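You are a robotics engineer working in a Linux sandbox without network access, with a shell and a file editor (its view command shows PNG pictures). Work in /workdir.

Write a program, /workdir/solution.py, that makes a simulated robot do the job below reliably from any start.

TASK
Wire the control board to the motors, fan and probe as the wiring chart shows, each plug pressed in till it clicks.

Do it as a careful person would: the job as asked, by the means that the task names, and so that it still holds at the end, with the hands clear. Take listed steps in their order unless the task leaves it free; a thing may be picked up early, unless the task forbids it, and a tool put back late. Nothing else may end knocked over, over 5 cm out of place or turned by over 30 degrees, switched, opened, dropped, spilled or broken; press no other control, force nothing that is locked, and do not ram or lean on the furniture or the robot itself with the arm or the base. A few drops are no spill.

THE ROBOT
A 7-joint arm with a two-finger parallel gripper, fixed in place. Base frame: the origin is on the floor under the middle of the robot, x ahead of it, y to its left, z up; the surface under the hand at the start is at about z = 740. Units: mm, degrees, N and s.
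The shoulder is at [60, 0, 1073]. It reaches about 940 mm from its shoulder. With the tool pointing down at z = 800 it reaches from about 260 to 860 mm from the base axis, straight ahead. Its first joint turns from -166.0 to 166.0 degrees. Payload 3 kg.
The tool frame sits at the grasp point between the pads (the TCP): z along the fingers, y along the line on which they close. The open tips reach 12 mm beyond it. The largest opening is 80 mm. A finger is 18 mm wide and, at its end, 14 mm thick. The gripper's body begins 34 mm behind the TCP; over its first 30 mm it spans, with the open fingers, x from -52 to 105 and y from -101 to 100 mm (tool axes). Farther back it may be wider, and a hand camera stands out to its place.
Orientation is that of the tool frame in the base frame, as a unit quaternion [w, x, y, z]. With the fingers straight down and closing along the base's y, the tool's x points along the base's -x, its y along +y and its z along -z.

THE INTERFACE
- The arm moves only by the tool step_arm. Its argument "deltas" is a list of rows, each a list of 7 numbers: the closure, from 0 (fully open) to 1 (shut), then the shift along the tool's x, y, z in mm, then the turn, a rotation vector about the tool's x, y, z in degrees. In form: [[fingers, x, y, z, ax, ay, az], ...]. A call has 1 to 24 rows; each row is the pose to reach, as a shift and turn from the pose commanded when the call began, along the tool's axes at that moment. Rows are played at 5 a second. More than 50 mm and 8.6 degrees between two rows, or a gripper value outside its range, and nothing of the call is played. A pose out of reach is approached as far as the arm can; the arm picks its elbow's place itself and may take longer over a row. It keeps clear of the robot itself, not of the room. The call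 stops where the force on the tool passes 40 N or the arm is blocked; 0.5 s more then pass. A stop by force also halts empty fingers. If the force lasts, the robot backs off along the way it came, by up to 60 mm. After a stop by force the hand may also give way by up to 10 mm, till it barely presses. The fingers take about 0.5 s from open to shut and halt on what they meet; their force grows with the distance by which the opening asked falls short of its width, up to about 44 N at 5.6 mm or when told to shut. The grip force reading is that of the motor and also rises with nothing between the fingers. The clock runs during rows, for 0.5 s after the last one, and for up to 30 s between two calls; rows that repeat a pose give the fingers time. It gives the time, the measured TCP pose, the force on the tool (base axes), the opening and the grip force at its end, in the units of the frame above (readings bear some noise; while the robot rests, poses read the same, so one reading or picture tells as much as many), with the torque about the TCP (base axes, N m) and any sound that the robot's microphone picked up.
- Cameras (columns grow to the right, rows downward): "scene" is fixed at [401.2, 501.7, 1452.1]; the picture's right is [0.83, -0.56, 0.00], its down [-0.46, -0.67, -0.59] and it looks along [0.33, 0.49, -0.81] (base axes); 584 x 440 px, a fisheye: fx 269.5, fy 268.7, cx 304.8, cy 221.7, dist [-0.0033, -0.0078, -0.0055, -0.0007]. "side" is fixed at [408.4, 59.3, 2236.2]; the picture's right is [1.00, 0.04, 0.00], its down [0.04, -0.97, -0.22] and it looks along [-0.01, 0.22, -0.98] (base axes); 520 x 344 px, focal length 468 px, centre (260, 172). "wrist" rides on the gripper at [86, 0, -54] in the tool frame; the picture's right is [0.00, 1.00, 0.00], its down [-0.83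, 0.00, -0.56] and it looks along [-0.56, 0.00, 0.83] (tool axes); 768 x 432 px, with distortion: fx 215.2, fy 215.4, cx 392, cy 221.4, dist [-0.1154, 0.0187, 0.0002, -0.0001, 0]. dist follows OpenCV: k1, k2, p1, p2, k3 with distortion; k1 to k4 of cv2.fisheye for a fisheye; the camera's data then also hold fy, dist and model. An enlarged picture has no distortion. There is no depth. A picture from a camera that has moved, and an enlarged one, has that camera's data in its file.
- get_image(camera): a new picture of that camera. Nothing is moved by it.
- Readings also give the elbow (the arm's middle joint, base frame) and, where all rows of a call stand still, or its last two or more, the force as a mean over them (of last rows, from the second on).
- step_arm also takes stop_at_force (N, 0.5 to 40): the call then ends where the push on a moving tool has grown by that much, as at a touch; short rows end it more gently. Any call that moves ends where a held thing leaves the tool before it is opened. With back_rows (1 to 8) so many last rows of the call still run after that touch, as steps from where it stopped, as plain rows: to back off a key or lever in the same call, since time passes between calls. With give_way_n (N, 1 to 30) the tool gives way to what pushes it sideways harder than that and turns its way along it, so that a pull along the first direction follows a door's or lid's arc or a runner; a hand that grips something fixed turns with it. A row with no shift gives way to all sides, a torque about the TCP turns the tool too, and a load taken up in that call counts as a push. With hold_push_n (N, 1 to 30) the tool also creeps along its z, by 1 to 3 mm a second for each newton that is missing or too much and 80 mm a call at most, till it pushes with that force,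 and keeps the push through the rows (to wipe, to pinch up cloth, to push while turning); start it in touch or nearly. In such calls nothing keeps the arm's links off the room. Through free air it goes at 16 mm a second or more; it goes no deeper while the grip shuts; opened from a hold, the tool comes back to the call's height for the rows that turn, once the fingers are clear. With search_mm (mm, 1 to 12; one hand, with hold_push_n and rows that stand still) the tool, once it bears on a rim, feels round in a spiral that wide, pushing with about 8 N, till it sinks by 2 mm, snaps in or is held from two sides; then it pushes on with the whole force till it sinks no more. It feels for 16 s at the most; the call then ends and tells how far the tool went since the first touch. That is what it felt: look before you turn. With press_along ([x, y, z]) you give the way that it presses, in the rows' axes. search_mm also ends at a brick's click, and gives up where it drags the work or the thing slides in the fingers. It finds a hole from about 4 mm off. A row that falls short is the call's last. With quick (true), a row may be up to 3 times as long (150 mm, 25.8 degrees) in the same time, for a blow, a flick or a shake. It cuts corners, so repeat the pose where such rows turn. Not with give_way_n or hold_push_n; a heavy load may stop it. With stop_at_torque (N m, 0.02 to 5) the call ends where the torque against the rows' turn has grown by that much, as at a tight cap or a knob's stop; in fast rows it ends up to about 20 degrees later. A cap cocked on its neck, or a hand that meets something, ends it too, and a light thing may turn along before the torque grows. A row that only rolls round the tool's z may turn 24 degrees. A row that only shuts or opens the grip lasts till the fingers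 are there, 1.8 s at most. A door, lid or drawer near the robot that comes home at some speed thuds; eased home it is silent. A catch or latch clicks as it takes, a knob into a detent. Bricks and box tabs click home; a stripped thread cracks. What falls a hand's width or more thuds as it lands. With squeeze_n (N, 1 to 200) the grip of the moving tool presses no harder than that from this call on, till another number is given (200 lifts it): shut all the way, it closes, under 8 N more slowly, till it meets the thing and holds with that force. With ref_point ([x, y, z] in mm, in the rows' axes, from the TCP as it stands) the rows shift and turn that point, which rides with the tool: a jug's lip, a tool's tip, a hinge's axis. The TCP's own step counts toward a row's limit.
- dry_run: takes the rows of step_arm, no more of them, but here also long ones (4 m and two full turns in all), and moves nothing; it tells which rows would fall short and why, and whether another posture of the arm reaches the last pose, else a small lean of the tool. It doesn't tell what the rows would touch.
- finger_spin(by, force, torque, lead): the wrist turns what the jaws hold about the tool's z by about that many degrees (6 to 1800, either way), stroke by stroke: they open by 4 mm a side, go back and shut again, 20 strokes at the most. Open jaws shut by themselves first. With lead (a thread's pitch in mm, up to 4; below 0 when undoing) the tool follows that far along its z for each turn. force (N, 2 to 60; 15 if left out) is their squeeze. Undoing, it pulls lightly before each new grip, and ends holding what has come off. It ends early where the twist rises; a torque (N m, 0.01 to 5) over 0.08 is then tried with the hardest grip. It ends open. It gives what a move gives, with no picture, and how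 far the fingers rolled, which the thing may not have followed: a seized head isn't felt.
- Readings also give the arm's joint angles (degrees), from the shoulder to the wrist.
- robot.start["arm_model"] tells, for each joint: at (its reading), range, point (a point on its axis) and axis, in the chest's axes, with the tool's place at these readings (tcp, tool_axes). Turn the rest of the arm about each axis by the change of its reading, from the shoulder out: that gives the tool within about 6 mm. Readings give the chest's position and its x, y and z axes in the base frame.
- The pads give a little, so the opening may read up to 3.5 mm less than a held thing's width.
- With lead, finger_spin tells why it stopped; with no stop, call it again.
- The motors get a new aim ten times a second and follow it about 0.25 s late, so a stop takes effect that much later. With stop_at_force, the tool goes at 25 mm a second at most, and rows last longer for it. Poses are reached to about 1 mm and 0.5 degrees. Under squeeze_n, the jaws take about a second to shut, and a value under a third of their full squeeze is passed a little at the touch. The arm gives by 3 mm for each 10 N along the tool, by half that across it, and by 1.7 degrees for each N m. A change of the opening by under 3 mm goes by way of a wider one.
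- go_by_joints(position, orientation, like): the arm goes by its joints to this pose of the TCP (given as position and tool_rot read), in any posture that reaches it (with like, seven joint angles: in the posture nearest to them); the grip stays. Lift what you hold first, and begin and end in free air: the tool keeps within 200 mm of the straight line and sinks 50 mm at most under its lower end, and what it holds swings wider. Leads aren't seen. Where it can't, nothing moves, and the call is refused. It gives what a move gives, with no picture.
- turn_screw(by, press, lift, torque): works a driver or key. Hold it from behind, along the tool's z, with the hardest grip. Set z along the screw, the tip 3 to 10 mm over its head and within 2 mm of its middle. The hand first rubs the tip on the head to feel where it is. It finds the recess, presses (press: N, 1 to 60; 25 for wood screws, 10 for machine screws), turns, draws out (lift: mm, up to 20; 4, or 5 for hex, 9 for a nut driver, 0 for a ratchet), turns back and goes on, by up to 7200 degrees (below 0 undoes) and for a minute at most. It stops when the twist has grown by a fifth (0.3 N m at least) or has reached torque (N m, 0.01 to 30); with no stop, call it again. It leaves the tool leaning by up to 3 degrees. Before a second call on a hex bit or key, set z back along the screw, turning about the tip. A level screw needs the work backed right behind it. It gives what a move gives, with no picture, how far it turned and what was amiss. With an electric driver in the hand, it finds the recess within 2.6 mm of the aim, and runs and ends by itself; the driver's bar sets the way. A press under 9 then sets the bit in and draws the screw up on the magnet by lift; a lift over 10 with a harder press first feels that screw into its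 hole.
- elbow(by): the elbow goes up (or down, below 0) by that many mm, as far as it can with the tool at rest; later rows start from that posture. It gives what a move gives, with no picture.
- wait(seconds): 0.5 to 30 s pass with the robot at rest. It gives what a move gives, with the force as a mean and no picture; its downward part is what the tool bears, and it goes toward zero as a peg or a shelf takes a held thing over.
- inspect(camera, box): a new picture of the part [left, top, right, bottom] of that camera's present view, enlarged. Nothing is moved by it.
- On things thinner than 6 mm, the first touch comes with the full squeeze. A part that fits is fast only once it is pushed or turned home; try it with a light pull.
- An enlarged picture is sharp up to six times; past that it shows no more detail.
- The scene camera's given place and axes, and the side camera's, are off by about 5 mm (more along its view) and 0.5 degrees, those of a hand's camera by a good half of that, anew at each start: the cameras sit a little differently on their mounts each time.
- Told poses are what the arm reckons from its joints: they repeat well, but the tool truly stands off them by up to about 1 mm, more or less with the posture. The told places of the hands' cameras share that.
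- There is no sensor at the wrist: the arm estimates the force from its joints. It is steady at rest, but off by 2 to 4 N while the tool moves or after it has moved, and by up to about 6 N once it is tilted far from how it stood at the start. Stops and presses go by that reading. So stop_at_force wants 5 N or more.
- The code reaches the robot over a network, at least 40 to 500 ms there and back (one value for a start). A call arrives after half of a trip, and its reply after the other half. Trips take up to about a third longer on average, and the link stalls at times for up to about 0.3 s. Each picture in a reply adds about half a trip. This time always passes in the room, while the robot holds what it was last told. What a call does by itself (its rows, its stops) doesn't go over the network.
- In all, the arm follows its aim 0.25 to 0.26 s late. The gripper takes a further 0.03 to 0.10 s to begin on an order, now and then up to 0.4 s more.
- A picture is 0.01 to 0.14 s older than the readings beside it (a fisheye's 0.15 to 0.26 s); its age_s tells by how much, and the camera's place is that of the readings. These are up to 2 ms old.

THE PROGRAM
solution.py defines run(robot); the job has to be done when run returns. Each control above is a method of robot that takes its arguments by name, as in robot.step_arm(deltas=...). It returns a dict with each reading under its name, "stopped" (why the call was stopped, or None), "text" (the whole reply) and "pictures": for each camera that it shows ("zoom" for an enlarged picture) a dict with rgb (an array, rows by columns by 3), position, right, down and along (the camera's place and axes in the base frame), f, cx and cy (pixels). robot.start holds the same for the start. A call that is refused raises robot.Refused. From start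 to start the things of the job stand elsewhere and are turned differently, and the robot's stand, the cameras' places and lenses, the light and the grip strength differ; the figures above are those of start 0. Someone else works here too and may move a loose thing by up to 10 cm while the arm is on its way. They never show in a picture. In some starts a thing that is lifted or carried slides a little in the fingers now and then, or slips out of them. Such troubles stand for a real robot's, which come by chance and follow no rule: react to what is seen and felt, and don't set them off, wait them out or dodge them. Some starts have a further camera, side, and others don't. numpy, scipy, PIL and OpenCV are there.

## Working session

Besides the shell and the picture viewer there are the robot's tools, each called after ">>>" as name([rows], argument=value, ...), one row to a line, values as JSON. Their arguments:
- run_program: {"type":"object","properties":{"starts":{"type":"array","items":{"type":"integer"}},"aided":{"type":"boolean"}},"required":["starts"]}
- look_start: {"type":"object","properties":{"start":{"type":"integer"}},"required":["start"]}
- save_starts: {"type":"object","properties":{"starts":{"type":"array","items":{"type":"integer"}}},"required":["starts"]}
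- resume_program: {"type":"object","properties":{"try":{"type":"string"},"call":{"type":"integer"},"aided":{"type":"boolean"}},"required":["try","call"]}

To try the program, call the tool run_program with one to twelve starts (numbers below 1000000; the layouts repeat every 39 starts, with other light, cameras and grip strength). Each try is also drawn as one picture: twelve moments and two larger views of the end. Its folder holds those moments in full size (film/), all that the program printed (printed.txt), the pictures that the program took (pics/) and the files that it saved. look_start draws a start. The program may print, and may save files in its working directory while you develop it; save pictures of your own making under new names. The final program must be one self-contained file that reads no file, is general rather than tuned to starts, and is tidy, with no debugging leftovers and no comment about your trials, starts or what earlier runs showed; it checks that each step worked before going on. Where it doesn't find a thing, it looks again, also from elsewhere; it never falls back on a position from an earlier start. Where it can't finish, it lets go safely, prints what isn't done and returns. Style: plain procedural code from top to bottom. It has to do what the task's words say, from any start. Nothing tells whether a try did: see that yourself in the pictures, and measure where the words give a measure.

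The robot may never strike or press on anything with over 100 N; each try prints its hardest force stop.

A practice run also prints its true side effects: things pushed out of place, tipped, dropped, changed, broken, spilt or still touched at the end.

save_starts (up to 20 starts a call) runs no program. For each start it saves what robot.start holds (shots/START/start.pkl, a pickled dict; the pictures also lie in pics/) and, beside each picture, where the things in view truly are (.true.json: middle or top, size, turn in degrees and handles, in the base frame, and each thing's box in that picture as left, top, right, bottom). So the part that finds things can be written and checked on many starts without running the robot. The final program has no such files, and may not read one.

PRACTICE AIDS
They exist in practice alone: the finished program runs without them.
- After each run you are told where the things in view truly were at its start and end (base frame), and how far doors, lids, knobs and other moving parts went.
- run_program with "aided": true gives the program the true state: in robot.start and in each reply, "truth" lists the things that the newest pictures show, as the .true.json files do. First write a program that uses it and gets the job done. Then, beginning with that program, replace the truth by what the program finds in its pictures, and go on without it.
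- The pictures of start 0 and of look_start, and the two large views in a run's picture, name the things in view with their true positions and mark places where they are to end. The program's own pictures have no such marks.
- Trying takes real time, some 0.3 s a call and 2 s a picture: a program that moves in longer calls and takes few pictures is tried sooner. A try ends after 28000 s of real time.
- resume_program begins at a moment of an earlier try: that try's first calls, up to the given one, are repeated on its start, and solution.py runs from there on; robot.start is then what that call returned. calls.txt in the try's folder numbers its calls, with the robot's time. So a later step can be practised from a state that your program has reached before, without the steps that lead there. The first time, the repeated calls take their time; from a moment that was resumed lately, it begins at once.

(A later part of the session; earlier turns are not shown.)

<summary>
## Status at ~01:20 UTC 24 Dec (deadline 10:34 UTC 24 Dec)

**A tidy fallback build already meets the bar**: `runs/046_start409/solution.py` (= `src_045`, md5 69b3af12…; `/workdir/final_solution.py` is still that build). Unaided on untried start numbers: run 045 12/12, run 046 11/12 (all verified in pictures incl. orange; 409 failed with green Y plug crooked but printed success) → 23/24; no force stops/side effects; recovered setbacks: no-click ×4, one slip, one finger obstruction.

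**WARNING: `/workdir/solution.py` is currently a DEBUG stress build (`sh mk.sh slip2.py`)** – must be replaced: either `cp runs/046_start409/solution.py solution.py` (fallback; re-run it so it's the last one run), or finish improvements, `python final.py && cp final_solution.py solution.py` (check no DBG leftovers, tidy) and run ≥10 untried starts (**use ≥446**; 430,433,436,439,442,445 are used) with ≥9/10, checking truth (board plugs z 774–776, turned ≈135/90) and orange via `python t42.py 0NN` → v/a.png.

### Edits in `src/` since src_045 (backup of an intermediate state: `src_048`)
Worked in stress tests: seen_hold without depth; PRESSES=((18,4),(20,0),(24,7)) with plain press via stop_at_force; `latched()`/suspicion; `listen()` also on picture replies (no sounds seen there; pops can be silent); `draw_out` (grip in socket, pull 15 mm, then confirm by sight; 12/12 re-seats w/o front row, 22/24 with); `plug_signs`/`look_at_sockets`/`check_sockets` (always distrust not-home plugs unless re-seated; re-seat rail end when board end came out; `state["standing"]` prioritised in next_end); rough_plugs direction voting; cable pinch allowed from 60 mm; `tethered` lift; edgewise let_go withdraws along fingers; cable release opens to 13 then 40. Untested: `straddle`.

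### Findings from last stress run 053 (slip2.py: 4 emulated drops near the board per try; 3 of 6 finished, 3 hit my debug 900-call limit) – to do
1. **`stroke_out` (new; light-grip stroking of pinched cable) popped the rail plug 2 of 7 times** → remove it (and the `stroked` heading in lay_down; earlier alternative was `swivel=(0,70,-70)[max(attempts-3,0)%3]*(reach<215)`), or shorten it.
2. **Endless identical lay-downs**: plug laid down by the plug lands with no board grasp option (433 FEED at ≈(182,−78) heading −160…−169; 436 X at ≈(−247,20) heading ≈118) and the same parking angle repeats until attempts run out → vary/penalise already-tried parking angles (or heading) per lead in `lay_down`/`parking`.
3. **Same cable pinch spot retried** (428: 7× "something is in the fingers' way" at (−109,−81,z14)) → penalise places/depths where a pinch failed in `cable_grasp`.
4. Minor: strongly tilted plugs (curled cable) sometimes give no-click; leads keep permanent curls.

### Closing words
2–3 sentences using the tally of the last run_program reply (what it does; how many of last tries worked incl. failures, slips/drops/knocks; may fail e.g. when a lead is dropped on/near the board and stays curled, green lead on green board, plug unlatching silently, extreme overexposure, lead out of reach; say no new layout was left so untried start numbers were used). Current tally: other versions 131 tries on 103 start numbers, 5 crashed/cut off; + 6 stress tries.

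```bash
cd /workdir && wc -l src/*.py && cat src/d_work.py
```

```text
  393 src/a_base.py
  190 src/b_survey.py
  183 src/c_leads.py
  110 src/c_mchart.py
  697 src/d_work.py
   31 src/dbg.py
    5 src/devrun.py
 1609 total
# ---------------------------------------------------------------- planning a grasp

def fixtures():
    """Points on the board with its plugs, on the rail with its devices, and on the chart."""
    board = [grid(np.linspace(-83, 83, 25), np.linspace(-85, 27, 17), [-9]),
             grid(np.linspace(-68, 68, 18), np.linspace(-68, 8, 10), [2])]
    board += [grid([-7, 0, 7], [-5, 5], [12, 22]) + [*BOARD_SOCKETS[name], 0]
              for name, part in state["plugged"] if part == "board"]
    rail = [grid(np.linspace(-215, 215, 70), [8, 20, 35, 50, 60], [-16, 4, 24]), grid(np.linspace(-190, 190, 62), [0], [-6, 7]),
            grid(np.linspace(-190, 190, 62), [24, 34, 44], [37, 50])]
    chart = [grid(np.linspace(-222, 222, 38), np.arange(0, 320, 12), [10])]
    return np.vstack([out_of(state[part], points.reshape(-1, 3))
                      for part, grids in (("board", board), ("rail", rail), ("chart", chart)) for points in grids])


def box_gap(boxes, points):
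    """The least distance from the points to boxes given as (low corner, high corner)."""
    boxes = np.array(boxes, float)[:, :, None]
    return length(np.maximum(boxes[:, 0] - points, points - boxes[:, 1]).clip(0)).min(initial=99)


def hand_room(pose, obstacles):
    """How far the hand, fingers aside, keeps from the table and the obstacles."""
    corners = np.array([grid(*np.transpose(box)) for box in HAND_BOXES])
    return min(box_gap(HAND_BOXES, into(pose, obstacles)), out_of(pose, corners)[..., 2].min() - state["table"])


def finger_room(pose, obstacles, width, opening):
    """How far the fingers keep from the obstacles while they close from the opening on a thing of that width."""
    points = into(pose, obstacles)
    points[:, 1] = np.abs(points[:, 1])
    return box_gap([((-9, width / 2, -8), (9, opening / 2 + 14, 12)),
                    ((-11, width / 2, -34), (11, opening / 2 + 26, -8))], points)


def grasp_of(lean):
    """The tool in the plug's frame: leaning back over the cable, with the camera on the nose's side."""
    axes = tool_axes(180, -lean)
    return np.array([8.3 - (axes @ [9, 0, 12])[0], 0, -4.0 - (axes @ [-9, 0, 12])[2]]), axes


def lying(plug):
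    """The plug's frame once it lies flat on the table."""
    return np.r_[plug[0][:2], state["table"] + 5], turned(UP * bearing(plug[1][:, 0]))


def grasp_pose(plug, lean):
    return chained(lying(plug), grasp_of(lean))


def seat_of(name, part):
    """The frame of a plug that sits in the socket."""
    if part == "board":
        return chained(state["board"], (np.array([*BOARD_SOCKETS[name], 10.0]), np.array([[0, 1, 0], [0, 0, -1], [-1, 0, 0]])))
    return chained(state["rail"], (np.array([state["rail places"][name], -10.0, 0]), turned(UP * 90)))


def clutter_around(plug, name, table):
    """The map's points without the plug itself and the start of its cable."""
    x, y, _ = np.abs(into(plug, table["points"]) + [9, 0, 0]).T
    return table["tops"][(x > 31) | (y > PLUG_WIDTH[name] / 2 + 5) | (table["tint"] != NAMES.index(name))]


def misses_at(name, place):
    """The leans of the hand with which a plug of the lead was missed at this place."""
    return [lean for missed, lean in state["misses"][name] if length(missed - place) < 15]


def grasp_options(name, part, table):
    """The ways to grip a plug of the lead for that part (or for the table), as (cost, lean, opening, plug)."""
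    width, options = PLUG_WIDTH[name], []
    for plug in rough_plugs(table, name):
        clutter, misses = clutter_around(plug, name, table), misses_at(name, plug[0])
        obstacles = np.vstack([fixtures(), clutter])
        for rank, lean in enumerate(LEANS[part]):
            pose = grasp_pose(plug, lean)
            goal = pose if part == "table" else chained(seat_of(name, part), grasp_of(lean))
            room = hand_room(pose, obstacles)
            plays = [play for play in (10, 7, 4, 0) if finger_room(pose, obstacles, width, width + play) > 0.5]
            if room > 1 and plays and len(misses) < 2:
                awkward = max(strain(pose), strain(shifted(pose, UP * 70))) + strain(goal)
                cramped = 10 / room + 10 / (hand_room(goal, clutter) + 1) + (10 - plays[0]) ** 2 / 8
                if awkward < 25:
                    cost = rank + 2 * awkward + cramped + 20 * len(misses) + 5 * (lean in misses)
                    options.append((cost, lean, width + max(plays[0], 3), plug))
    return options


def side_of(name):
    return np.sign(state["rail places"][name])


def parked(name, angle):
    """Where the free plug comes to rest when its lead is laid out from the rail at this angle."""
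    place = seat_of(name, "rail")[0] + toward(ahead() + 180 + side_of(name) * 0.88 * angle) * min(258, 298 - 1.1 * angle)
    return lying((place, turned(UP * (ahead() + 180 + side_of(name) * 1.35 * angle))))


def parking(name, table):
    """The angle at which to lay the lead out from the rail so that its free plug can be gripped: (score, angle)."""
    others = table["points"][table["tint"] != NAMES.index(name)]
    angles, scores = np.arange(10, 80, 3), []
    for angle in angles:
        plug = parked(name, angle)
        free = box_gap([((-25, 0, -20), (15, 0, 20))], into(plug, others)) - 24
        strays = [chained(plug, ([0, aside, 0], turned(UP * turn))) for aside, turn in ((-22, 0), (22, 0), (0, -15), (0, 15))]
        blocked = sum(hand_room(grasp_pose(stray, LEANS["board"][1]), fixtures()) < 2 for stray in strays)
        scores.append(min(free, 30, into(state["board"], plug[0])[1] + 130) - 10 * blocked - abs(angle - 45) / 10)
    scores = ndimage.uniform_filter1d(scores, 3)
    return scores.max(), angles[scores.argmax()]


# ---------------------------------------------------------------- handling a plug

def holding(plug):
    """The tool pose that puts the held plug at this frame."""
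    return chained(plug, inverse(state["hold"]))


def edgewise():
    """Whether the plug is held by its broad faces."""
    return abs(state["hold"][1][1, 1]) < 0.5


def heading_of(pose):
    return bearing(pose[1][:, 1]) - 90


def front_row_taken():
    return any(part == "board" and BOARD_SOCKETS[name][1] for name, part in state["plugged"])


def board_route(name, start):
    """Tool poses from the grip to just before the board's socket. They keep the cable slack, and come in low
    from the robot's side so that the fingers push other cables away from the mouth."""
    seated = holding(seat_of(name, "board"))
    offset = [side_of(name) * 25, -15, 32] if BOARD_SOCKETS[name][1] else [0, -14, 75] if front_row_taken() else [0, -42, 32]
    entry = shifted(seated, state["board"][1] @ offset)
    raised = shifted(start, UP * 60 + unit((seat_of(name, "rail")[0] - start[0]) * [1, 1, 0]) * 35)
    squared = between(raised, entry, 0.4)[0] + UP * 18, tool_axes(heading_of(seated), -30)
    return [raised, between(raised, squared, 0.5)] + [between(squared, entry, share) for share in np.linspace(0, 1, 4)]


def seen_near(picture, name, expected, stiffness, tolerance):
    """The frame of a plug that should lie about as expected; None where it is not seen clearly."""
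    try:
        misfit, plug = fit_plug([plug_sight(picture, name, expected[0])], PLUG_WIDTH[name], [expected], np.array(stiffness))
    except Trouble:
        return None
    DBG("near", name, misfit, into(expected, plug[0]), turn_of(expected[1].T @ plug[1]))
    return None if misfit > tolerance or apart(expected, plug, 12, 40) else plug


def seen_hold(robot, name):
    """The held plug's frame in the tool's, as the camera sees it, or None. One view does not tell its distance."""
    if edgewise():
        return None
    expected = chained(tool_pose(), state["hold"])
    picture = photo(robot, around(out_of(expected, [2, 0, 0]), 19))
    DBGKEEP("hold", picture, name, expected)
    plug = seen_near(picture, name, expected, [1e-4, 1e-2, 1e-4, 1e3, 1e-3, 0.1], 0.35)
    if not plug:
        return None
    lens = camera_of(picture)[0]
    place = lens + unit(plug[0] - lens) * length(expected[0] - lens)
    state["midline"] = into(tool_pose(), place)[1]
    return chained(inverse(tool_pose()), (place, plug[1]))


def reach_down(robot, pose, opening):
    """Bring the open fingers down to the pose, gently at the end."""
    state["closure"] = 1 - opening / 80
    if glide(robot, [shifted(pose, UP * 16)], 20):
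        glide(robot, [pose], 4, stop_at_force=9)
    if apart(pose, tool_pose(), 3, 3):
        raise Trouble("something is in the fingers' way")


def grips(robot, width):
    """Shut the fingers. True where they hold something of that width."""
    set_fingers(robot, 0)
    return abs(held_width() - width) < 0.55


def flatten(robot, plug, pose, opening):
    """Pinch the upper part of a tilted plug lightly, and press it flat on the table."""
    set_fingers(robot, opening)
    reach_down(robot, shifted(pose, UP * max(plug[0][2] - state["table"] - 2, 4)), opening)
    set_fingers(robot, 0, 5)
    if held_width() < 5:
        set_fingers(robot, opening)
    glide(robot, [pose], 1)


def take_hold(name, reach):
    """From now on the grip is watched. The reach is the length of lead between the fingers and its far end."""
    pitch = -min(np.degrees(np.arcsin(tool_pose()[1][2, 0])), 40)
    state["held"] = {"name": name, "width": held_width(), "reach": reach, "pitch": pitch}


def confirm_hold(robot, name, tolerance):
    """Check by sight how the gripped plug sits between the fingers."""
    state["seen hold"] = seen_hold(robot, name) or state["hold"]
    slid = into(state["hold"], state["seen hold"][0])[0]
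    if apart(state["hold"], state["seen hold"], [tolerance, 5, 7], 15):
        raise Trouble("the plug sits badly between the fingers")
    if abs(slid) > 2:
        state["hold"] = chained(state["hold"], ([slid, 0, 0], np.eye(3)))
    take_hold(name, 255)


def look_at_plug(robot, name, part, lean, rough):
    """The plug's frame, from two close views."""
    plug, sights = rough, []
    for height, aside, back in ((110, 85, lean - 15), (55, 0, 0)):
        pose = grasp_pose(plug, lean)
        later = [pose] + (board_route(name, pose) + [holding(seat_of(name, part))] if part == "board" else [])
        above = shifted(pose, UP * (height + max(plug[0][2] - rough[0][2], 0)) - rough[1][:, 0] * back)
        inward = pose[1][:, 1] * aside * np.sign(pose[1][:, 1] @ (state["board"][0] * 0.8 - pose[0]))
        follow(robot, [shifted(above, inward if strain(shifted(above, inward)) < 10 else -inward)], later)
        sights.append(plug_sight(photo(robot, around(plug[0], 42)), name, plug[0]))
        DBGKEEP("look", sights[-1]["picture"], name, plug)
        misfit, plug = plug_pose(sights, PLUG_WIDTH[name])
        DBG("plug", misfit, into(state["board"], plug[0]), wrapped(bearing(plug[1][:, 0]) - ahead()))
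        if len(sights) == 1 and misfit > 0.25:
            plug = between(plug, rough, 0.5)[0], rough[1]
        if length((plug[0] - rough[0])[:2]) > 20 or plug[1][:, 0] @ rough[1][:, 0] < 0.5:
            raise Trouble("the plug does not lie as the map showed")
    if misfit > 0.5:
        raise Trouble("the plug was not made out")
    return plug


def pick(robot, name, part, options):
    """Grip a plug in the best of the ways: across its width, or edgewise if it lies on its side."""
    _, lean, opening, rough = min(options, key=lambda option: option[0])
    state["misses"][name].append((rough[0], lean))
    state["hold"], width = inverse(grasp_of(lean)), PLUG_WIDTH[name]
    plug = look_at_plug(robot, name, part, lean, rough)
    middle, axes = lying(plug)
    pose = shifted(grasp_pose(plug, lean), axes[:, 0] * (-5 if abs(plug[1][2, 1]) > 0.6 else 0))
    tilted, roll = apart(lying(plug), plug, 3.5, 8), 0
    if not tilted:
        reach_down(robot, pose, opening)
    if tilted or not grips(robot, width):
        flatten(robot, plug, pose, opening)
        DBG("FLATTEN", name, plug[0][2] - state["table"], np.degrees([np.arcsin(plug[1][2, 0]), np.arctan2(plug[1][2, 1], plug[1][2, 2])]), held_width())
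        if grips(robot, PLUG_THICKNESS - 0.3):
            middle[2], roll = state["table"] + width / 2, 90 * np.sign(BOARD_SOCKETS[name][0])
        elif not grips(robot, width):
            raise Trouble("the plug is not squarely between the fingers")
    if roll and part == "rail":
        state["sideways"][name] += 1
        raise Trouble("the plug lies on its side")
    state["hold"] = into(tool_pose(), middle) * [1, 0, 1], state["hold"][1] @ turned([roll, 0, 0])
    confirm_hold(robot, name, 5)
    state["misses"][name] = []


def outstretched(place, heading, pitch):
    """A tool pose with the fingers swung away from the robot where that helps it reach: far out and high up."""
    swing = np.clip((length(place[:2]) + place[2] - TABLE_Z - 750) / 8, 0, 20)
    return place, turned(toward(bearing(place) - 90) * swing) @ tool_axes(heading, pitch)


def hoist(height):
    """The tool pose, above the table's middle, that lets the held lead hang free."""
    x, y, _ = into(state["board"], tool_pose()[0])
    place = out_of(state["board"], [np.clip(x, -270, 270), np.clip(y, -30, 20), height - BOARD_MOUTH_Z])
    return outstretched(place, heading_of(tool_pose()), -10)


def laying_course(name, angle, height):
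    """Tool poses that set the hanging end of the lead down and lay the cable from there to above the rail's socket."""
    seat = seat_of(name, "rail")
    landing = seat[0] - toward(ahead() + side_of(name) * angle) * 245
    swivel = min(side_of(name) * angle, wrapped(bearing(landing - state["chest"]) - ahead()))
    first, last = landing + toward(ahead() + swivel) * 45, out_of(seat, [-14, 0, 0])
    course = [holding((np.r_[(first + (last - first) * share)[:2], state["table"] + high],
                       turned(UP * (ahead() + swivel * (1 - share)))))
              for share, high in ((0, height), (0, 272), (0.24, 240), (0.56, 195), (1, 106))]
    return [(pose[0], tool_axes(heading_of(pose), -20)) for pose in course[:-1]] + course[-1:]


def carry_to_rail(robot, name, table):
    """Lift the whole lead, lay it out toward a free place, and bring the held plug before its socket."""
    seat, angle = seat_of(name, "rail"), parking(name, table)[1]
    glide_freely(robot, [shifted(tool_pose(), UP * 70)], 20)
    height = 400 if into(state["board"], tool_pose()[0])[0] * side_of(name) < 100 else 320
    before = holding(shifted(seat, -seat[1][:, 0] * 12))
    DBG("LAY", angle, into(state["board"], parked(name, angle)[0]))
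    course = [hoist(height), *laying_course(name, angle, height)]
    if (name, "board") in state["plugged"]:
        course = [(seat_of(name, "board")[0] + UP * 140, course[-1][1]), course[-1]]
    follow(robot, course, [before])
    glide_freely(robot, [before], 15)


def line_up(robot, name):
    """Allow in the hold for how far the plugs beside the socket are seen to stand aside."""
< truncated lines 310-416 >
... and any(abs(place[1]) > 20 and length(place) < 40 for place in beside):
        clear = shifted(tool_pose(), UP * (18 if front_row_taken() else 3) - toward(ahead()) * 18)
        if not glide(robot, [tool_pose()] * 5 + [clear], 2.5, squeeze_n=1):
            glide(robot, [clear], 2.5)
    set_fingers(robot, np.clip(width + 4, 13, 80))
    pose = tool_pose()
    glide(robot, [shifted(pose, UP * 30 - pose[1][:, 2] * 10)], 13)
    if width < 9:
        set_fingers(robot, 40)
    elif edgewise():
        # The cable arches over a finger, which has to come out from under it before the hand rises.
        pose = shifted(pose, -pose[1][:, 2] * [85, 85, 0])
        glide(robot, [shifted(pose, UP * 45 - pose[1][:, 2] * 10)], 13)
    glide(robot, [shifted(pose, UP * 60 - pose[1][:, 2] * 10)], 16)
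    raised = at_level((pose[0], tool_axes(heading_of(pose), -20)), max(pose[0][2], state["table"] + 220))
    follow(robot, [raised if strain(raised) < 30 else hoist(300)])
    set_fingers(robot, 80)


# ---------------------------------------------------------------- moving a lead whose plug cannot be gripped

def anchor_of(name):
    """Where the lead is plugged in, or None."""
    return next((seat_of(name, part)[0] for part in ("rail", "board") if (name, part) in state["plugged"]), None)


def cable_lengths(points, anchor):
    """How much cable there is at least between the anchor and each of the lead's points."""
    tree, straight = cKDTree(points[:, :2]), length(points - anchor)
    along = dijkstra(tree.sparse_distance_matrix(tree, 9), indices=straight.argmin()) + straight.min()
    return np.where(np.isfinite(along), np.maximum(along, straight), straight)


def cable_grasp(tables, name, anchor):
    """The best free place to pinch the cable, far from the anchor or else near an end: (pose, opening, how far).
    The tool's x points along the cable, toward that end."""
    points, thick = lead_points(tables, name)
    if len(points) < 30:
        raise Trouble("the lead is not in sight")
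    far = length(points - points.mean(0)) + 150 if anchor is None else cable_lengths(points, anchor)
    firm, loose = [fixtures()], [fixtures()]
    for other in set(NAMES) - {name}:
        spots, plugs = lead_points(tables, other)
        firm.append(spots[plugs | (anchor_of(other) is not None)][::3] + UP * 2)
        loose.append(spots[::3] + UP * 2)
    choices = []
    for k in np.unique(points[:, :2] // 9, axis=0, return_index=True)[1]:
        near = length(points - points[k]) < 14
        if near.sum() < 25 or thick[near].any() or far[k] < 60:
            continue
        middle = points[near].mean(0)
        way = np.linalg.svd(points[near] - middle)[2][0]
        way *= np.sign(way @ (far[near] @ (points[near] - middle)))
        obstacles = np.vstack([*firm, points[thick | (length(points - middle) > 30)]])
        for skew, deep in grid([0, -25, 25, -45, 45], [7, 3]).reshape(-1, 2):
            pose = np.r_[middle[:2], max(middle[2] - deep, state["table"]) + 12], tool_axes(bearing(-way) + skew, 0)
            opening = 13 + 0.4 * abs(skew)
            room = min(hand_room(pose, firm[0]), finger_room(pose, obstacles, 0, opening))
            if room > 1.5 and abs(way[2]) < 0.7:
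                room = min(room, finger_room(pose, np.vstack(loose), 0, opening))
                merit = far[k] / 12 + 30 * (far[k] > 110) + min(room, 8) + 15 * (room > 1.5) - abs(skew) / 12 + deep / 3
                choices.append((merit + 4 * np.random.rand(), pose, opening, far[k]))
    for _, pose, opening, reach in sorted(choices, key=lambda choice: -choice[0])[:60]:
        if strain(shifted(pose, UP * 90)) < 4 and strain(pose) < 4:
            return pose, opening, reach
    raise Trouble("the cable cannot be reached")


def free_lane(table, name, pitch):
    """Tool poses that lay a hanging lead down, outward, in the freest strip beside the board."""
    others = into(state["board"], table["points"][table["tint"] != NAMES.index(name)])

    def freedom(lane):
        return min(box_gap([((170, lane[1], -99), (470, lane[1], 99))], others * [lane[0], 1, 1]), 70) - abs(lane[1] + 20) / 8

    side, y = max(grid([-1, 1], range(-100, 61, 10)).reshape(-1, 2), key=freedom)
    course = [outstretched(out_of(state["board"], [side * x, y, high - BOARD_MOUTH_Z]), ahead() + side * 70, pitch)
              for x, high in ((200, 380), (200, 260), (260, 190), (330, 120), (370, 22))]
    return course[:-1] + [(course[-1][0], tool_axes(ahead() + side * 70, pitch))]


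def tethered(pose, anchor, reach):
    """The pose, drawn toward the anchor where a cable of that reach would be taut."""
    if anchor is None or length(pose[0] - anchor) < reach:
        return pose
    return anchor + unit(pose[0] - anchor) * reach, pose[1]


def stroke_out(robot, place):
    """Let the pinched cable run through a light grip on the way to the place, which draws its curls out."""
    state["held"] = None
    set_fingers(robot, 0, 1)
    DBG("SHIFT stroke", length(place[:2] - tool_pose()[0][:2]))
    glide(robot, [at_level((place, tool_pose()[1]), tool_pose()[0][2])], 4, stop_at_force=7)
    DBG("SHIFT stroked", held_width(), length(place[:2] - tool_pose()[0][:2]))


def lay_down(robot, table):
    """Lay the held lead out where there is room: away from its socket if one end is plugged in."""
    name, pitch, reach, width = (state["held"][key] for key in ("name", "pitch", "reach", "width"))
    anchor, stroked = anchor_of(name), width < 9 and (name, "rail") in state["plugged"]
    DBG("LAYDOWN", name)
    glide(robot, [tethered(shifted(tool_pose(), UP * 50), anchor, reach)], 15)
    if anchor is None:
        course = [hoist(400), *free_lane(table, name, pitch)]
    else:
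        plug = parked(name, parking(name, table)[1])
        place = anchor + unit(plug[0] - anchor) * min(reach, 257 if (name, "rail") in state["plugged"] else 215)
        end = np.r_[place[:2], state["table"] + 22], tool_axes(bearing(anchor - place if stroked else -plug[1][:, 0]), pitch)
        raised = tethered(shifted(end, UP * 70 + (anchor - place) * 0.12), anchor, reach)
        course = [tethered(shifted(between(tool_pose(), raised, 0.5), UP * 25), anchor, reach), raised, end]
    follow(robot, course[:-1], course[-1:])
    state["misses"][name] = []
    if glide(robot, course[-1:], 10, stop_at_force=9) and stroked:
        stroke_out(robot, plug[0] + unit(anchor - place) * 15)


def take_cable(robot, name):
    """Pinch the lead by its cable."""
    tables = [overview(robot, variant) for variant in (1, 2, 0)][::-1]
    pose, opening, reach = cable_grasp(tables, name, anchor_of(name))
    DBG("SHIFT", name, into(state["board"], pose[0]) + [0, 0, 28], wrapped(bearing(pose[1][:, 0]) - ahead()), opening)
    follow(robot, [shifted(pose, UP * 90)], [pose])
    set_fingers(robot, opening)
    reach_down(robot, pose, opening)
    set_fingers(robot, 0)
    if not 2 < held_width() < 9:
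        raise Trouble("the cable was missed")
    take_hold(name, min(reach - 8, 215))


def lead_in_way(name, part, table):
    """The loose lead that keeps the fingers from the plug, or else the plug's own lead."""
    for other in NAMES:
        if other != name and not {(other, "rail"), (other, "board")} <= state["plugged"]:
            without = {key: table[key][table["tint"] != NAMES.index(other)] for key in ("points", "tops", "tint", "depth")}
            if grasp_options(name, part, without):
                return other
    return name


def take_up(robot, name, table):
    """Grip a lead to lay it elsewhere: by a plug where one is free, else by the cable."""
    options = grasp_options(name, "table", table)
    if options:
        pick(robot, name, "table", options)
    else:
        take_cable(robot, name)


# ---------------------------------------------------------------- the job

def latched():
    """How many plugs are latched, going by the sounds that they make as they go in and come out."""
    return state["heard"].count("snap") - state["heard"].count("pop")


def plug_signs(picture, tint, name, part):
    """How much of a seated plug's place shows its colour, and how much of the strip at the socket's mouth and of the
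    barer front corner shows any lead's. Glare tells nothing against a plug."""
    seat = seat_of(name, part)
    face = 5 * np.sign(into(seat, camera_of(picture)[0])[2])

    def share(mask, along, across):
        return sample(mask, project(picture, out_of(seat, grid(along, across, [face])))).mean()

    body = share(tint == NAMES.index(name), range(-9, 2), range(-4, 5))
    if share((tint < 0) & (picture["rgb"].max(2) > 245), range(-9, 2), range(-4, 5)) > 0.6:
        return max(body, 0.3), 1, 1
    corners = [share(tint >= 0, (5, 6, 7), side * np.linspace(1.5, PLUG_WIDTH[name] / 2 - 2, 4)) for side in (-1, 1)]
    return body, share(tint >= 0, (7.4, 8, 8.6), range(-4, 5)), min(corners) if part == "board" else 1


def look_at_sockets(robot):
    """The ends whose plugs show in their sockets in one view, those that show in both, and those that seem home."""
    signs = {end: [] for end in ENDS}
    for part, x, swivel, pitch, distance in (("board", 0, 25, 15, 205), ("board", 0, -25, 15, 205),
                                             ("rail", -100, 0, -8, 250), ("rail", 100, 0, -8, 250)):
        go_look(robot, out_of(state[part], [x, -15, 0]), ahead() + swivel, pitch, distance)
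        picture = photo(robot, [around(seat_of(name, part)[0], 25) for name in NAMES])
        DBGKEEP("check", picture, part)
        tint = tints(picture["rgb"])
        for name in NAMES:
            signs[name, part].append(plug_signs(picture, tint, name, part))
    body, mouth, corner = np.array(list(signs.values())).T
    present = body.max(0) > 0.25
    verdicts = present, body.min(0) > 0.45, present & (mouth.max(0) > 0.2) & (corner.min(0) > 0.6)
    return [{end for end, holds in zip(ENDS, verdict) if holds} for verdict in verdicts]


def check_sockets(robot):
    """Forget the plugs that do not seem home; where more were heard to come out, also those under most suspicion.
    A pull that took a plug from the board may have loosened the lead's other plug too, so that is seated anew."""
    present, standing, home = look_at_sockets(robot)
    DBG("CHECK loose", state["plugged"] - home, "absent", state["plugged"] - present)
    if latched() >= len(state["plugged"]):
        home |= {end for end in state["plugged"] & present if state["suspicion"][end] < 0}
    kept = (state["plugged"] & home) - {(name, "rail") for name, _ in state["plugged"] - home}
    state["plugged"] = set(sorted(kept, key=state["suspicion"].get)[:latched()])
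    state["standing"] = standing - state["plugged"]
    DBG("CHECK kept", len(state["plugged"]), latched(), state["standing"] or "")


def next_end(table, ends):
    """Which open end comes next: a loosened plug or a begun lead first, inner leads before outer ones, and the
    board's front row last."""
    ends = [end for end in ends if end in state["standing"] and end in state["suspicion"]] or ends
    names = [name for name in NAMES if (name, "rail") in ends or (name, "board") in ends]
    names = [name for name in names if any(end[0] == name for end in state["plugged"])] or names
    names = [name for name in names if not BOARD_SOCKETS[name][1]] or names
    names.sort(key=lambda name: -abs(state["rail places"][name]))
    choices = [(name, "rail" if (name, "rail") in ends else "board") for name in {side_of(n): n for n in names}.values()]
    return max(choices, key=lambda end: (bool(grasp_options(*end, table)), parking(end[0], table)[0]))


def connect(robot, name, part, table):
    """One attempt at an end of a lead. Where its plug cannot be gripped for that, a lead is taken up to make room.
    Only the board takes a plug edgewise, so a lead that lies on its side reaches the rail by way of the board."""
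    if state["sideways"][name] > 1 and (name, "board") not in state["plugged"]:
        part = "board"
    options, standing = grasp_options(name, part, table), (name, part) in state["standing"]
    DBG("PICK", name, part, [(into(state["board"], p[0])[:2], round(wrapped(bearing(p[1][:, 0]) - ahead()))) for p in rough_plugs(table, name)], len(options))
    if standing and not misses_at(name, seat_of(name, part)[0]):
        draw_out(robot, name, part, 4)
    elif (name, "board") in state["plugged"] and len(misses_at(name, seat_of(name, "board")[0])) < 2:
        draw_out(robot, name, "board", 0)
        carry_to_rail(robot, name, table)
    elif not options:
        return take_up(robot, lead_in_way(name, part, table), table)
    elif part == "board":
        pick(robot, name, part, options)
        carry_to_board(robot, name)
    else:
        pick(robot, name, part, options)
        carry_to_rail(robot, name, table)
    if not press_home(robot, name, part):
        raise Trouble("the plug did not click")
    state["plugged"].add((name, part))
    # A plug that comes out unseen is most likely the newest, and least likely one that has just been seated anew.
    state["suspicion"][name, part] = state["reply"]["clock"] * (-1 if standing else 1)
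    press_flush(robot, name, part)
    let_go(robot)


def attempt(step, robot, *details):
    """Run a step. False where it did not work out."""
    try:
        step(robot, *details)
    except (Trouble, robot.Refused, ValueError, cv2.error) as trouble:
        print(f"Setback: {trouble}")
        DBG("TROUBLE", trouble)
        DBGPIC(robot, "trouble")
        return False
    return True


def open_ends():
    return [end for end in ENDS if end not in state["plugged"] and state["attempts"][end[0]] < ATTEMPTS_PER_LEAD]


def take_turn(robot):
    """Empty the hand, check the sockets where there is doubt, and make one attempt at the next open end."""
    doubt = state["closure"] or state["standing"] or latched() < len(state["plugged"]) or not open_ends()
    if state["closure"]:
        let_go(robot)
    DBGSTATE()
    if doubt:
        check_sockets(robot)
    state["finished"] = not open_ends()
    if open_ends():
        table = overview(robot, 0)
        name, part = next_end(table, open_ends())
        state["attempts"][name] += 1
        attempt(connect, robot, name, part, table)
        if state["held"]:
            lay_down(robot, table)


def run(robot):
    robot = DBGRobot(robot)
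    begin(robot)
    surveyed = attempt(survey, robot) or attempt(survey, robot)
    if surveyed and any(attempt(read_wiring, robot, *view) for view in CHART_VIEWS):
        for _ in range(ATTEMPTS_PER_LEAD * len(NAMES)):
            attempt(take_turn, robot)
            if state["finished"]:
                break
    if state["closure"]:
        attempt(let_go, robot)
    undone = [f"the {name} lead at the {part}" for name, part in ENDS if (name, part) not in state["plugged"]]
    print("Not plugged in: " + ", ".join(undone) if undone else "All twelve plugs clicked home.")
```

```bash
cd /workdir && sed -n 305,420p src/d_work.py; cat slip2.py; cat mk.sh; cat ed.py; cat ev2.sh
```

```text
        DBGKEEP("line", picture, *list(seats.items())[0])
        seen = {other: seen_near(picture, other, seat, [1e-4, 1e-4, 1, 1e3, 1e3, 1], 0.6) for other, seat in seats.items()}
        asides = [into(seats[other], plug[0])[1] for other, plug in seen.items() if plug]
        if asides:
            aside = np.mean(asides) + state["midline"]
            DBG("LINE", aside)
            state["hold"] = chained(state["hold"], ([0, np.clip(aside, -0.4, 0.4) - aside, 0], np.eye(3)))


def come_over_socket(robot, name):
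    """Slide the fingers in from the robot's side, between the plugs on the board, to just above the socket."""
    glide_freely(robot, [shifted(holding(seat_of(name, "board")), UP * 13 - toward(ahead()) * 14)], 10)
    line_up(robot, name)
    above = shifted(holding(seat_of(name, "board")), UP * 12)
    glide_freely(robot, [shifted(above, -toward(ahead()) * 13), above], 7)


def carry_to_board(robot, name):
    """Bring the held plug above its socket on the board."""
    route, seated = board_route(name, tool_pose()), holding(seat_of(name, "board"))
    glide_freely(robot, [shifted(tool_pose(), UP * 25), route[0]], 20)
    follow(robot, route[1:], [seated])
    glide_freely(robot, [at_level(route[-1], seated[0][2] + 13)], 10)
    come_over_socket(robot, name)


def straddle(robot, pose):
    """Lower the barely open fingers on both sides of a plug; where they land on it, try again a little aside."""
    for aside in (0, 0.8, -0.8, 1.6, -1.6):
        goal = shifted(pose, pose[1][:, 1] * aside)
        glide(robot, [shifted(goal, UP * 11)], 6)
        glide(robot, [goal], 2, stop_at_force=12)
        if not apart(goal, tool_pose(), 3.5, 3):
            return
    raise Trouble("the fingers found no room beside the plug")


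def draw_out(robot, name, part, gap):
    """Grip a plug that stands in its socket, short of home by about the gap, and draw it out."""
    plug, width = chained(seat_of(name, part), ([-gap, 0, 0], np.eye(3))), PLUG_WIDTH[name]
    lean = min(LEANS[part], key=lambda lean: strain(chained(plug, grasp_of(lean))) + lean / 10)
    state["misses"][name].append((plug[0], lean))
    state["hold"] = inverse(grasp_of(lean))
    follow(robot, [shifted(holding(plug), UP * 80 + plug[1][:, 2] * 14)], [holding(plug)])
    if part == "rail":
        reach_down(robot, holding(plug), width + 8)
    else:
        set_fingers(robot, width + (6 if BOARD_SOCKETS[name][1] else 1.4))
        come_over_socket(robot, name)
        straddle(robot, holding(plug))
    state["hold"] = inverse(grasp_of(lean))
    if not grips(robot, width):
        raise Trouble("the plug is not squarely between the fingers")
    take_hold(name, 255)
    state["plugged"].discard((name, part))
    state["misses"][name], state["sideways"][name] = [], 0
    glide(robot, [shifted(tool_pose(), plug[1][:, 0] * -15)], 3)
    confirm_hold(robot, name, 8)


def press_home(robot, name, part):
    """Feel the held plug into the socket and press it in. True once it has clicked."""
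    seat = seat_of(name, part)
    way = seat[1][:, 0]
    for force, search in PRESSES:
        seen = seen_hold(robot, name)
        if seen and length(seen[0] - state["seen hold"][0]) > 1.5:
            state["hold"] = shifted(state["hold"], (seen[0] - state["seen hold"][0]) * [1, 0, 1])
            DBG("SLID", seen[0] - state["seen hold"][0])
            state["seen hold"] = seen
            if hand_room(holding(seat), fixtures()) < 1:
                return False
        before = shifted(holding(seat), -way * 10)
        glide(robot, [before], 10)
        if search:
            note(robot.step_arm(deltas=[[1, 0, 0, 0, 0, 0, 0]] * 6, press_along=(way @ tool_pose()[1]).tolist(),
                                hold_push_n=force, search_mm=search))
        else:
            glide(robot, [shifted(before, way * 20)], 1, stop_at_force=force)
        DBG("PRESS", name, part, (tool_pose()[0] - holding(seat)[0]) @ seat[1], latched(), state["reply"].get("heard", ""))
        if "snap" in state["reply"].get("heard", ""):
            return True
        glide(robot, [shifted(tool_pose(), way * ((before[0] - tool_pose()[0]) @ way - 2))], 4)
    return False


def press_flush(robot, name, part):
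    """Let the latched plug straighten in a light grip, and press it once more."""
    seat = seat_of(name, part)
    set_fingers(robot, 0, 1)
    astray = (holding(seat)[0] - tool_pose()[0]) @ seat[1][:, 2]
    if abs(astray) > 2:
        glide(robot, [shifted(tool_pose(), seat[1] @ [-1, 0, astray])], 2)
    set_fingers(robot, 0)
    glide(robot, [shifted(tool_pose(), seat[1][:, 0] * 9)], 1, stop_at_force=16)
    DBG("FLUSH", name, part, (tool_pose()[0] - holding(seat)[0]) @ seat[1], latched(), state["reply"].get("heard", ""))


def let_go(robot):
    """Release what the fingers hold and raise the hand. Between plugs they have no room to open, and slide off first."""
    state["held"], width = None, held_width()
    beside = [into(tool_pose(), seat_of(*end)[0]) for end in state["plugged"]]
    if width > 9 and any(abs(place[1]) > 20 and length(place) < 40 for place in beside):
        clear = shifted(tool_pose(), UP * (18 if front_row_taken() else 3) - toward(ahead()) * 18)
        if not glide(robot, [tool_pose()] * 5 + [clear], 2.5, squeeze_n=1):
            glide(robot, [clear], 2.5)
    set_fingers(robot, np.clip(width + 4, 13, 80))
    pose = tool_pose()
    glide(robot, [shifted(pose, UP * 30 - pose[1][:, 2] * 10)], 13)
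    if width < 9:
        set_fingers(robot, 40)
    elif edgewise():
        # The cable arches over a finger, which has to come out from under it before the hand rises.
        pose = shifted(pose, -pose[1][:, 2] * [85, 85, 0])
        glide(robot, [shifted(pose, UP * 45 - pose[1][:, 2] * 10)], 13)
    glide(robot, [shifted(pose, UP * 60 - pose[1][:, 2] * 10)], 16)

LIMIT[0]=900
_swing=swing_to; SLIPS=set(); RNG=np.random.default_rng()
def swing_to(robot,pose,posture,splits=3):
    _swing(robot,pose,posture,splits); h=state["held"]
    if h and h["width"]>8 and h["name"] not in SLIPS and len(SLIPS)<4 and (h["name"],"rail") in state["plugged"] and abs(into(state["board"],tool_pose()[0])[0])<130 and RNG.random()<0.4:
        SLIPS.add(h["name"]); DBG("SHIFT EMULATED SLIP",h["name"],into(state["board"],tool_pose()[0]))
        robot.step_arm(deltas=[[1-(held_width()+8)/80,0,0,0,0,0,0]]*4)
        set_fingers(robot,0)
cd /workdir; cat src/a_base.py src/dbg.py src/[b-z]_*.py $1 src/devrun.py > solution.py; python -c "import solution"
def sub(f,a,b):
    f='/workdir/src/'+{'a':'a_base','b':'b_survey','c':'c_leads','d':'d_work'}.get(f,f)+'.py'
    s=open(f).read(); assert s.count(a)==1,(a,s.count(a)); open(f,'w').write(s.replace(a,b))

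def span(f,a,b,new):
    f='/workdir/src/'+{'a':'a_base','b':'b_survey','c':'c_leads','d':'d_work'}.get(f,f)+'.py'
    s=open(f).read(); i=s.index(a); j=s.index(b,i+1); open(f,'w').write(s[:i]+new+s[j:])
for r in $(ls runs | grep ^$1); do echo; echo == $r; sh ev.sh $r 300 100 | grep -vE "width|STOP stopped in row 1[0-9]: the|PICK.*\] [1-9]$|CHECK loose set|CHECK kept [0-9]+ [0-9]+ $|REFUSED" | sed 's/ F \[.*EXTRA//' | head -${2:-32} | tr '\n' ';'; done
```

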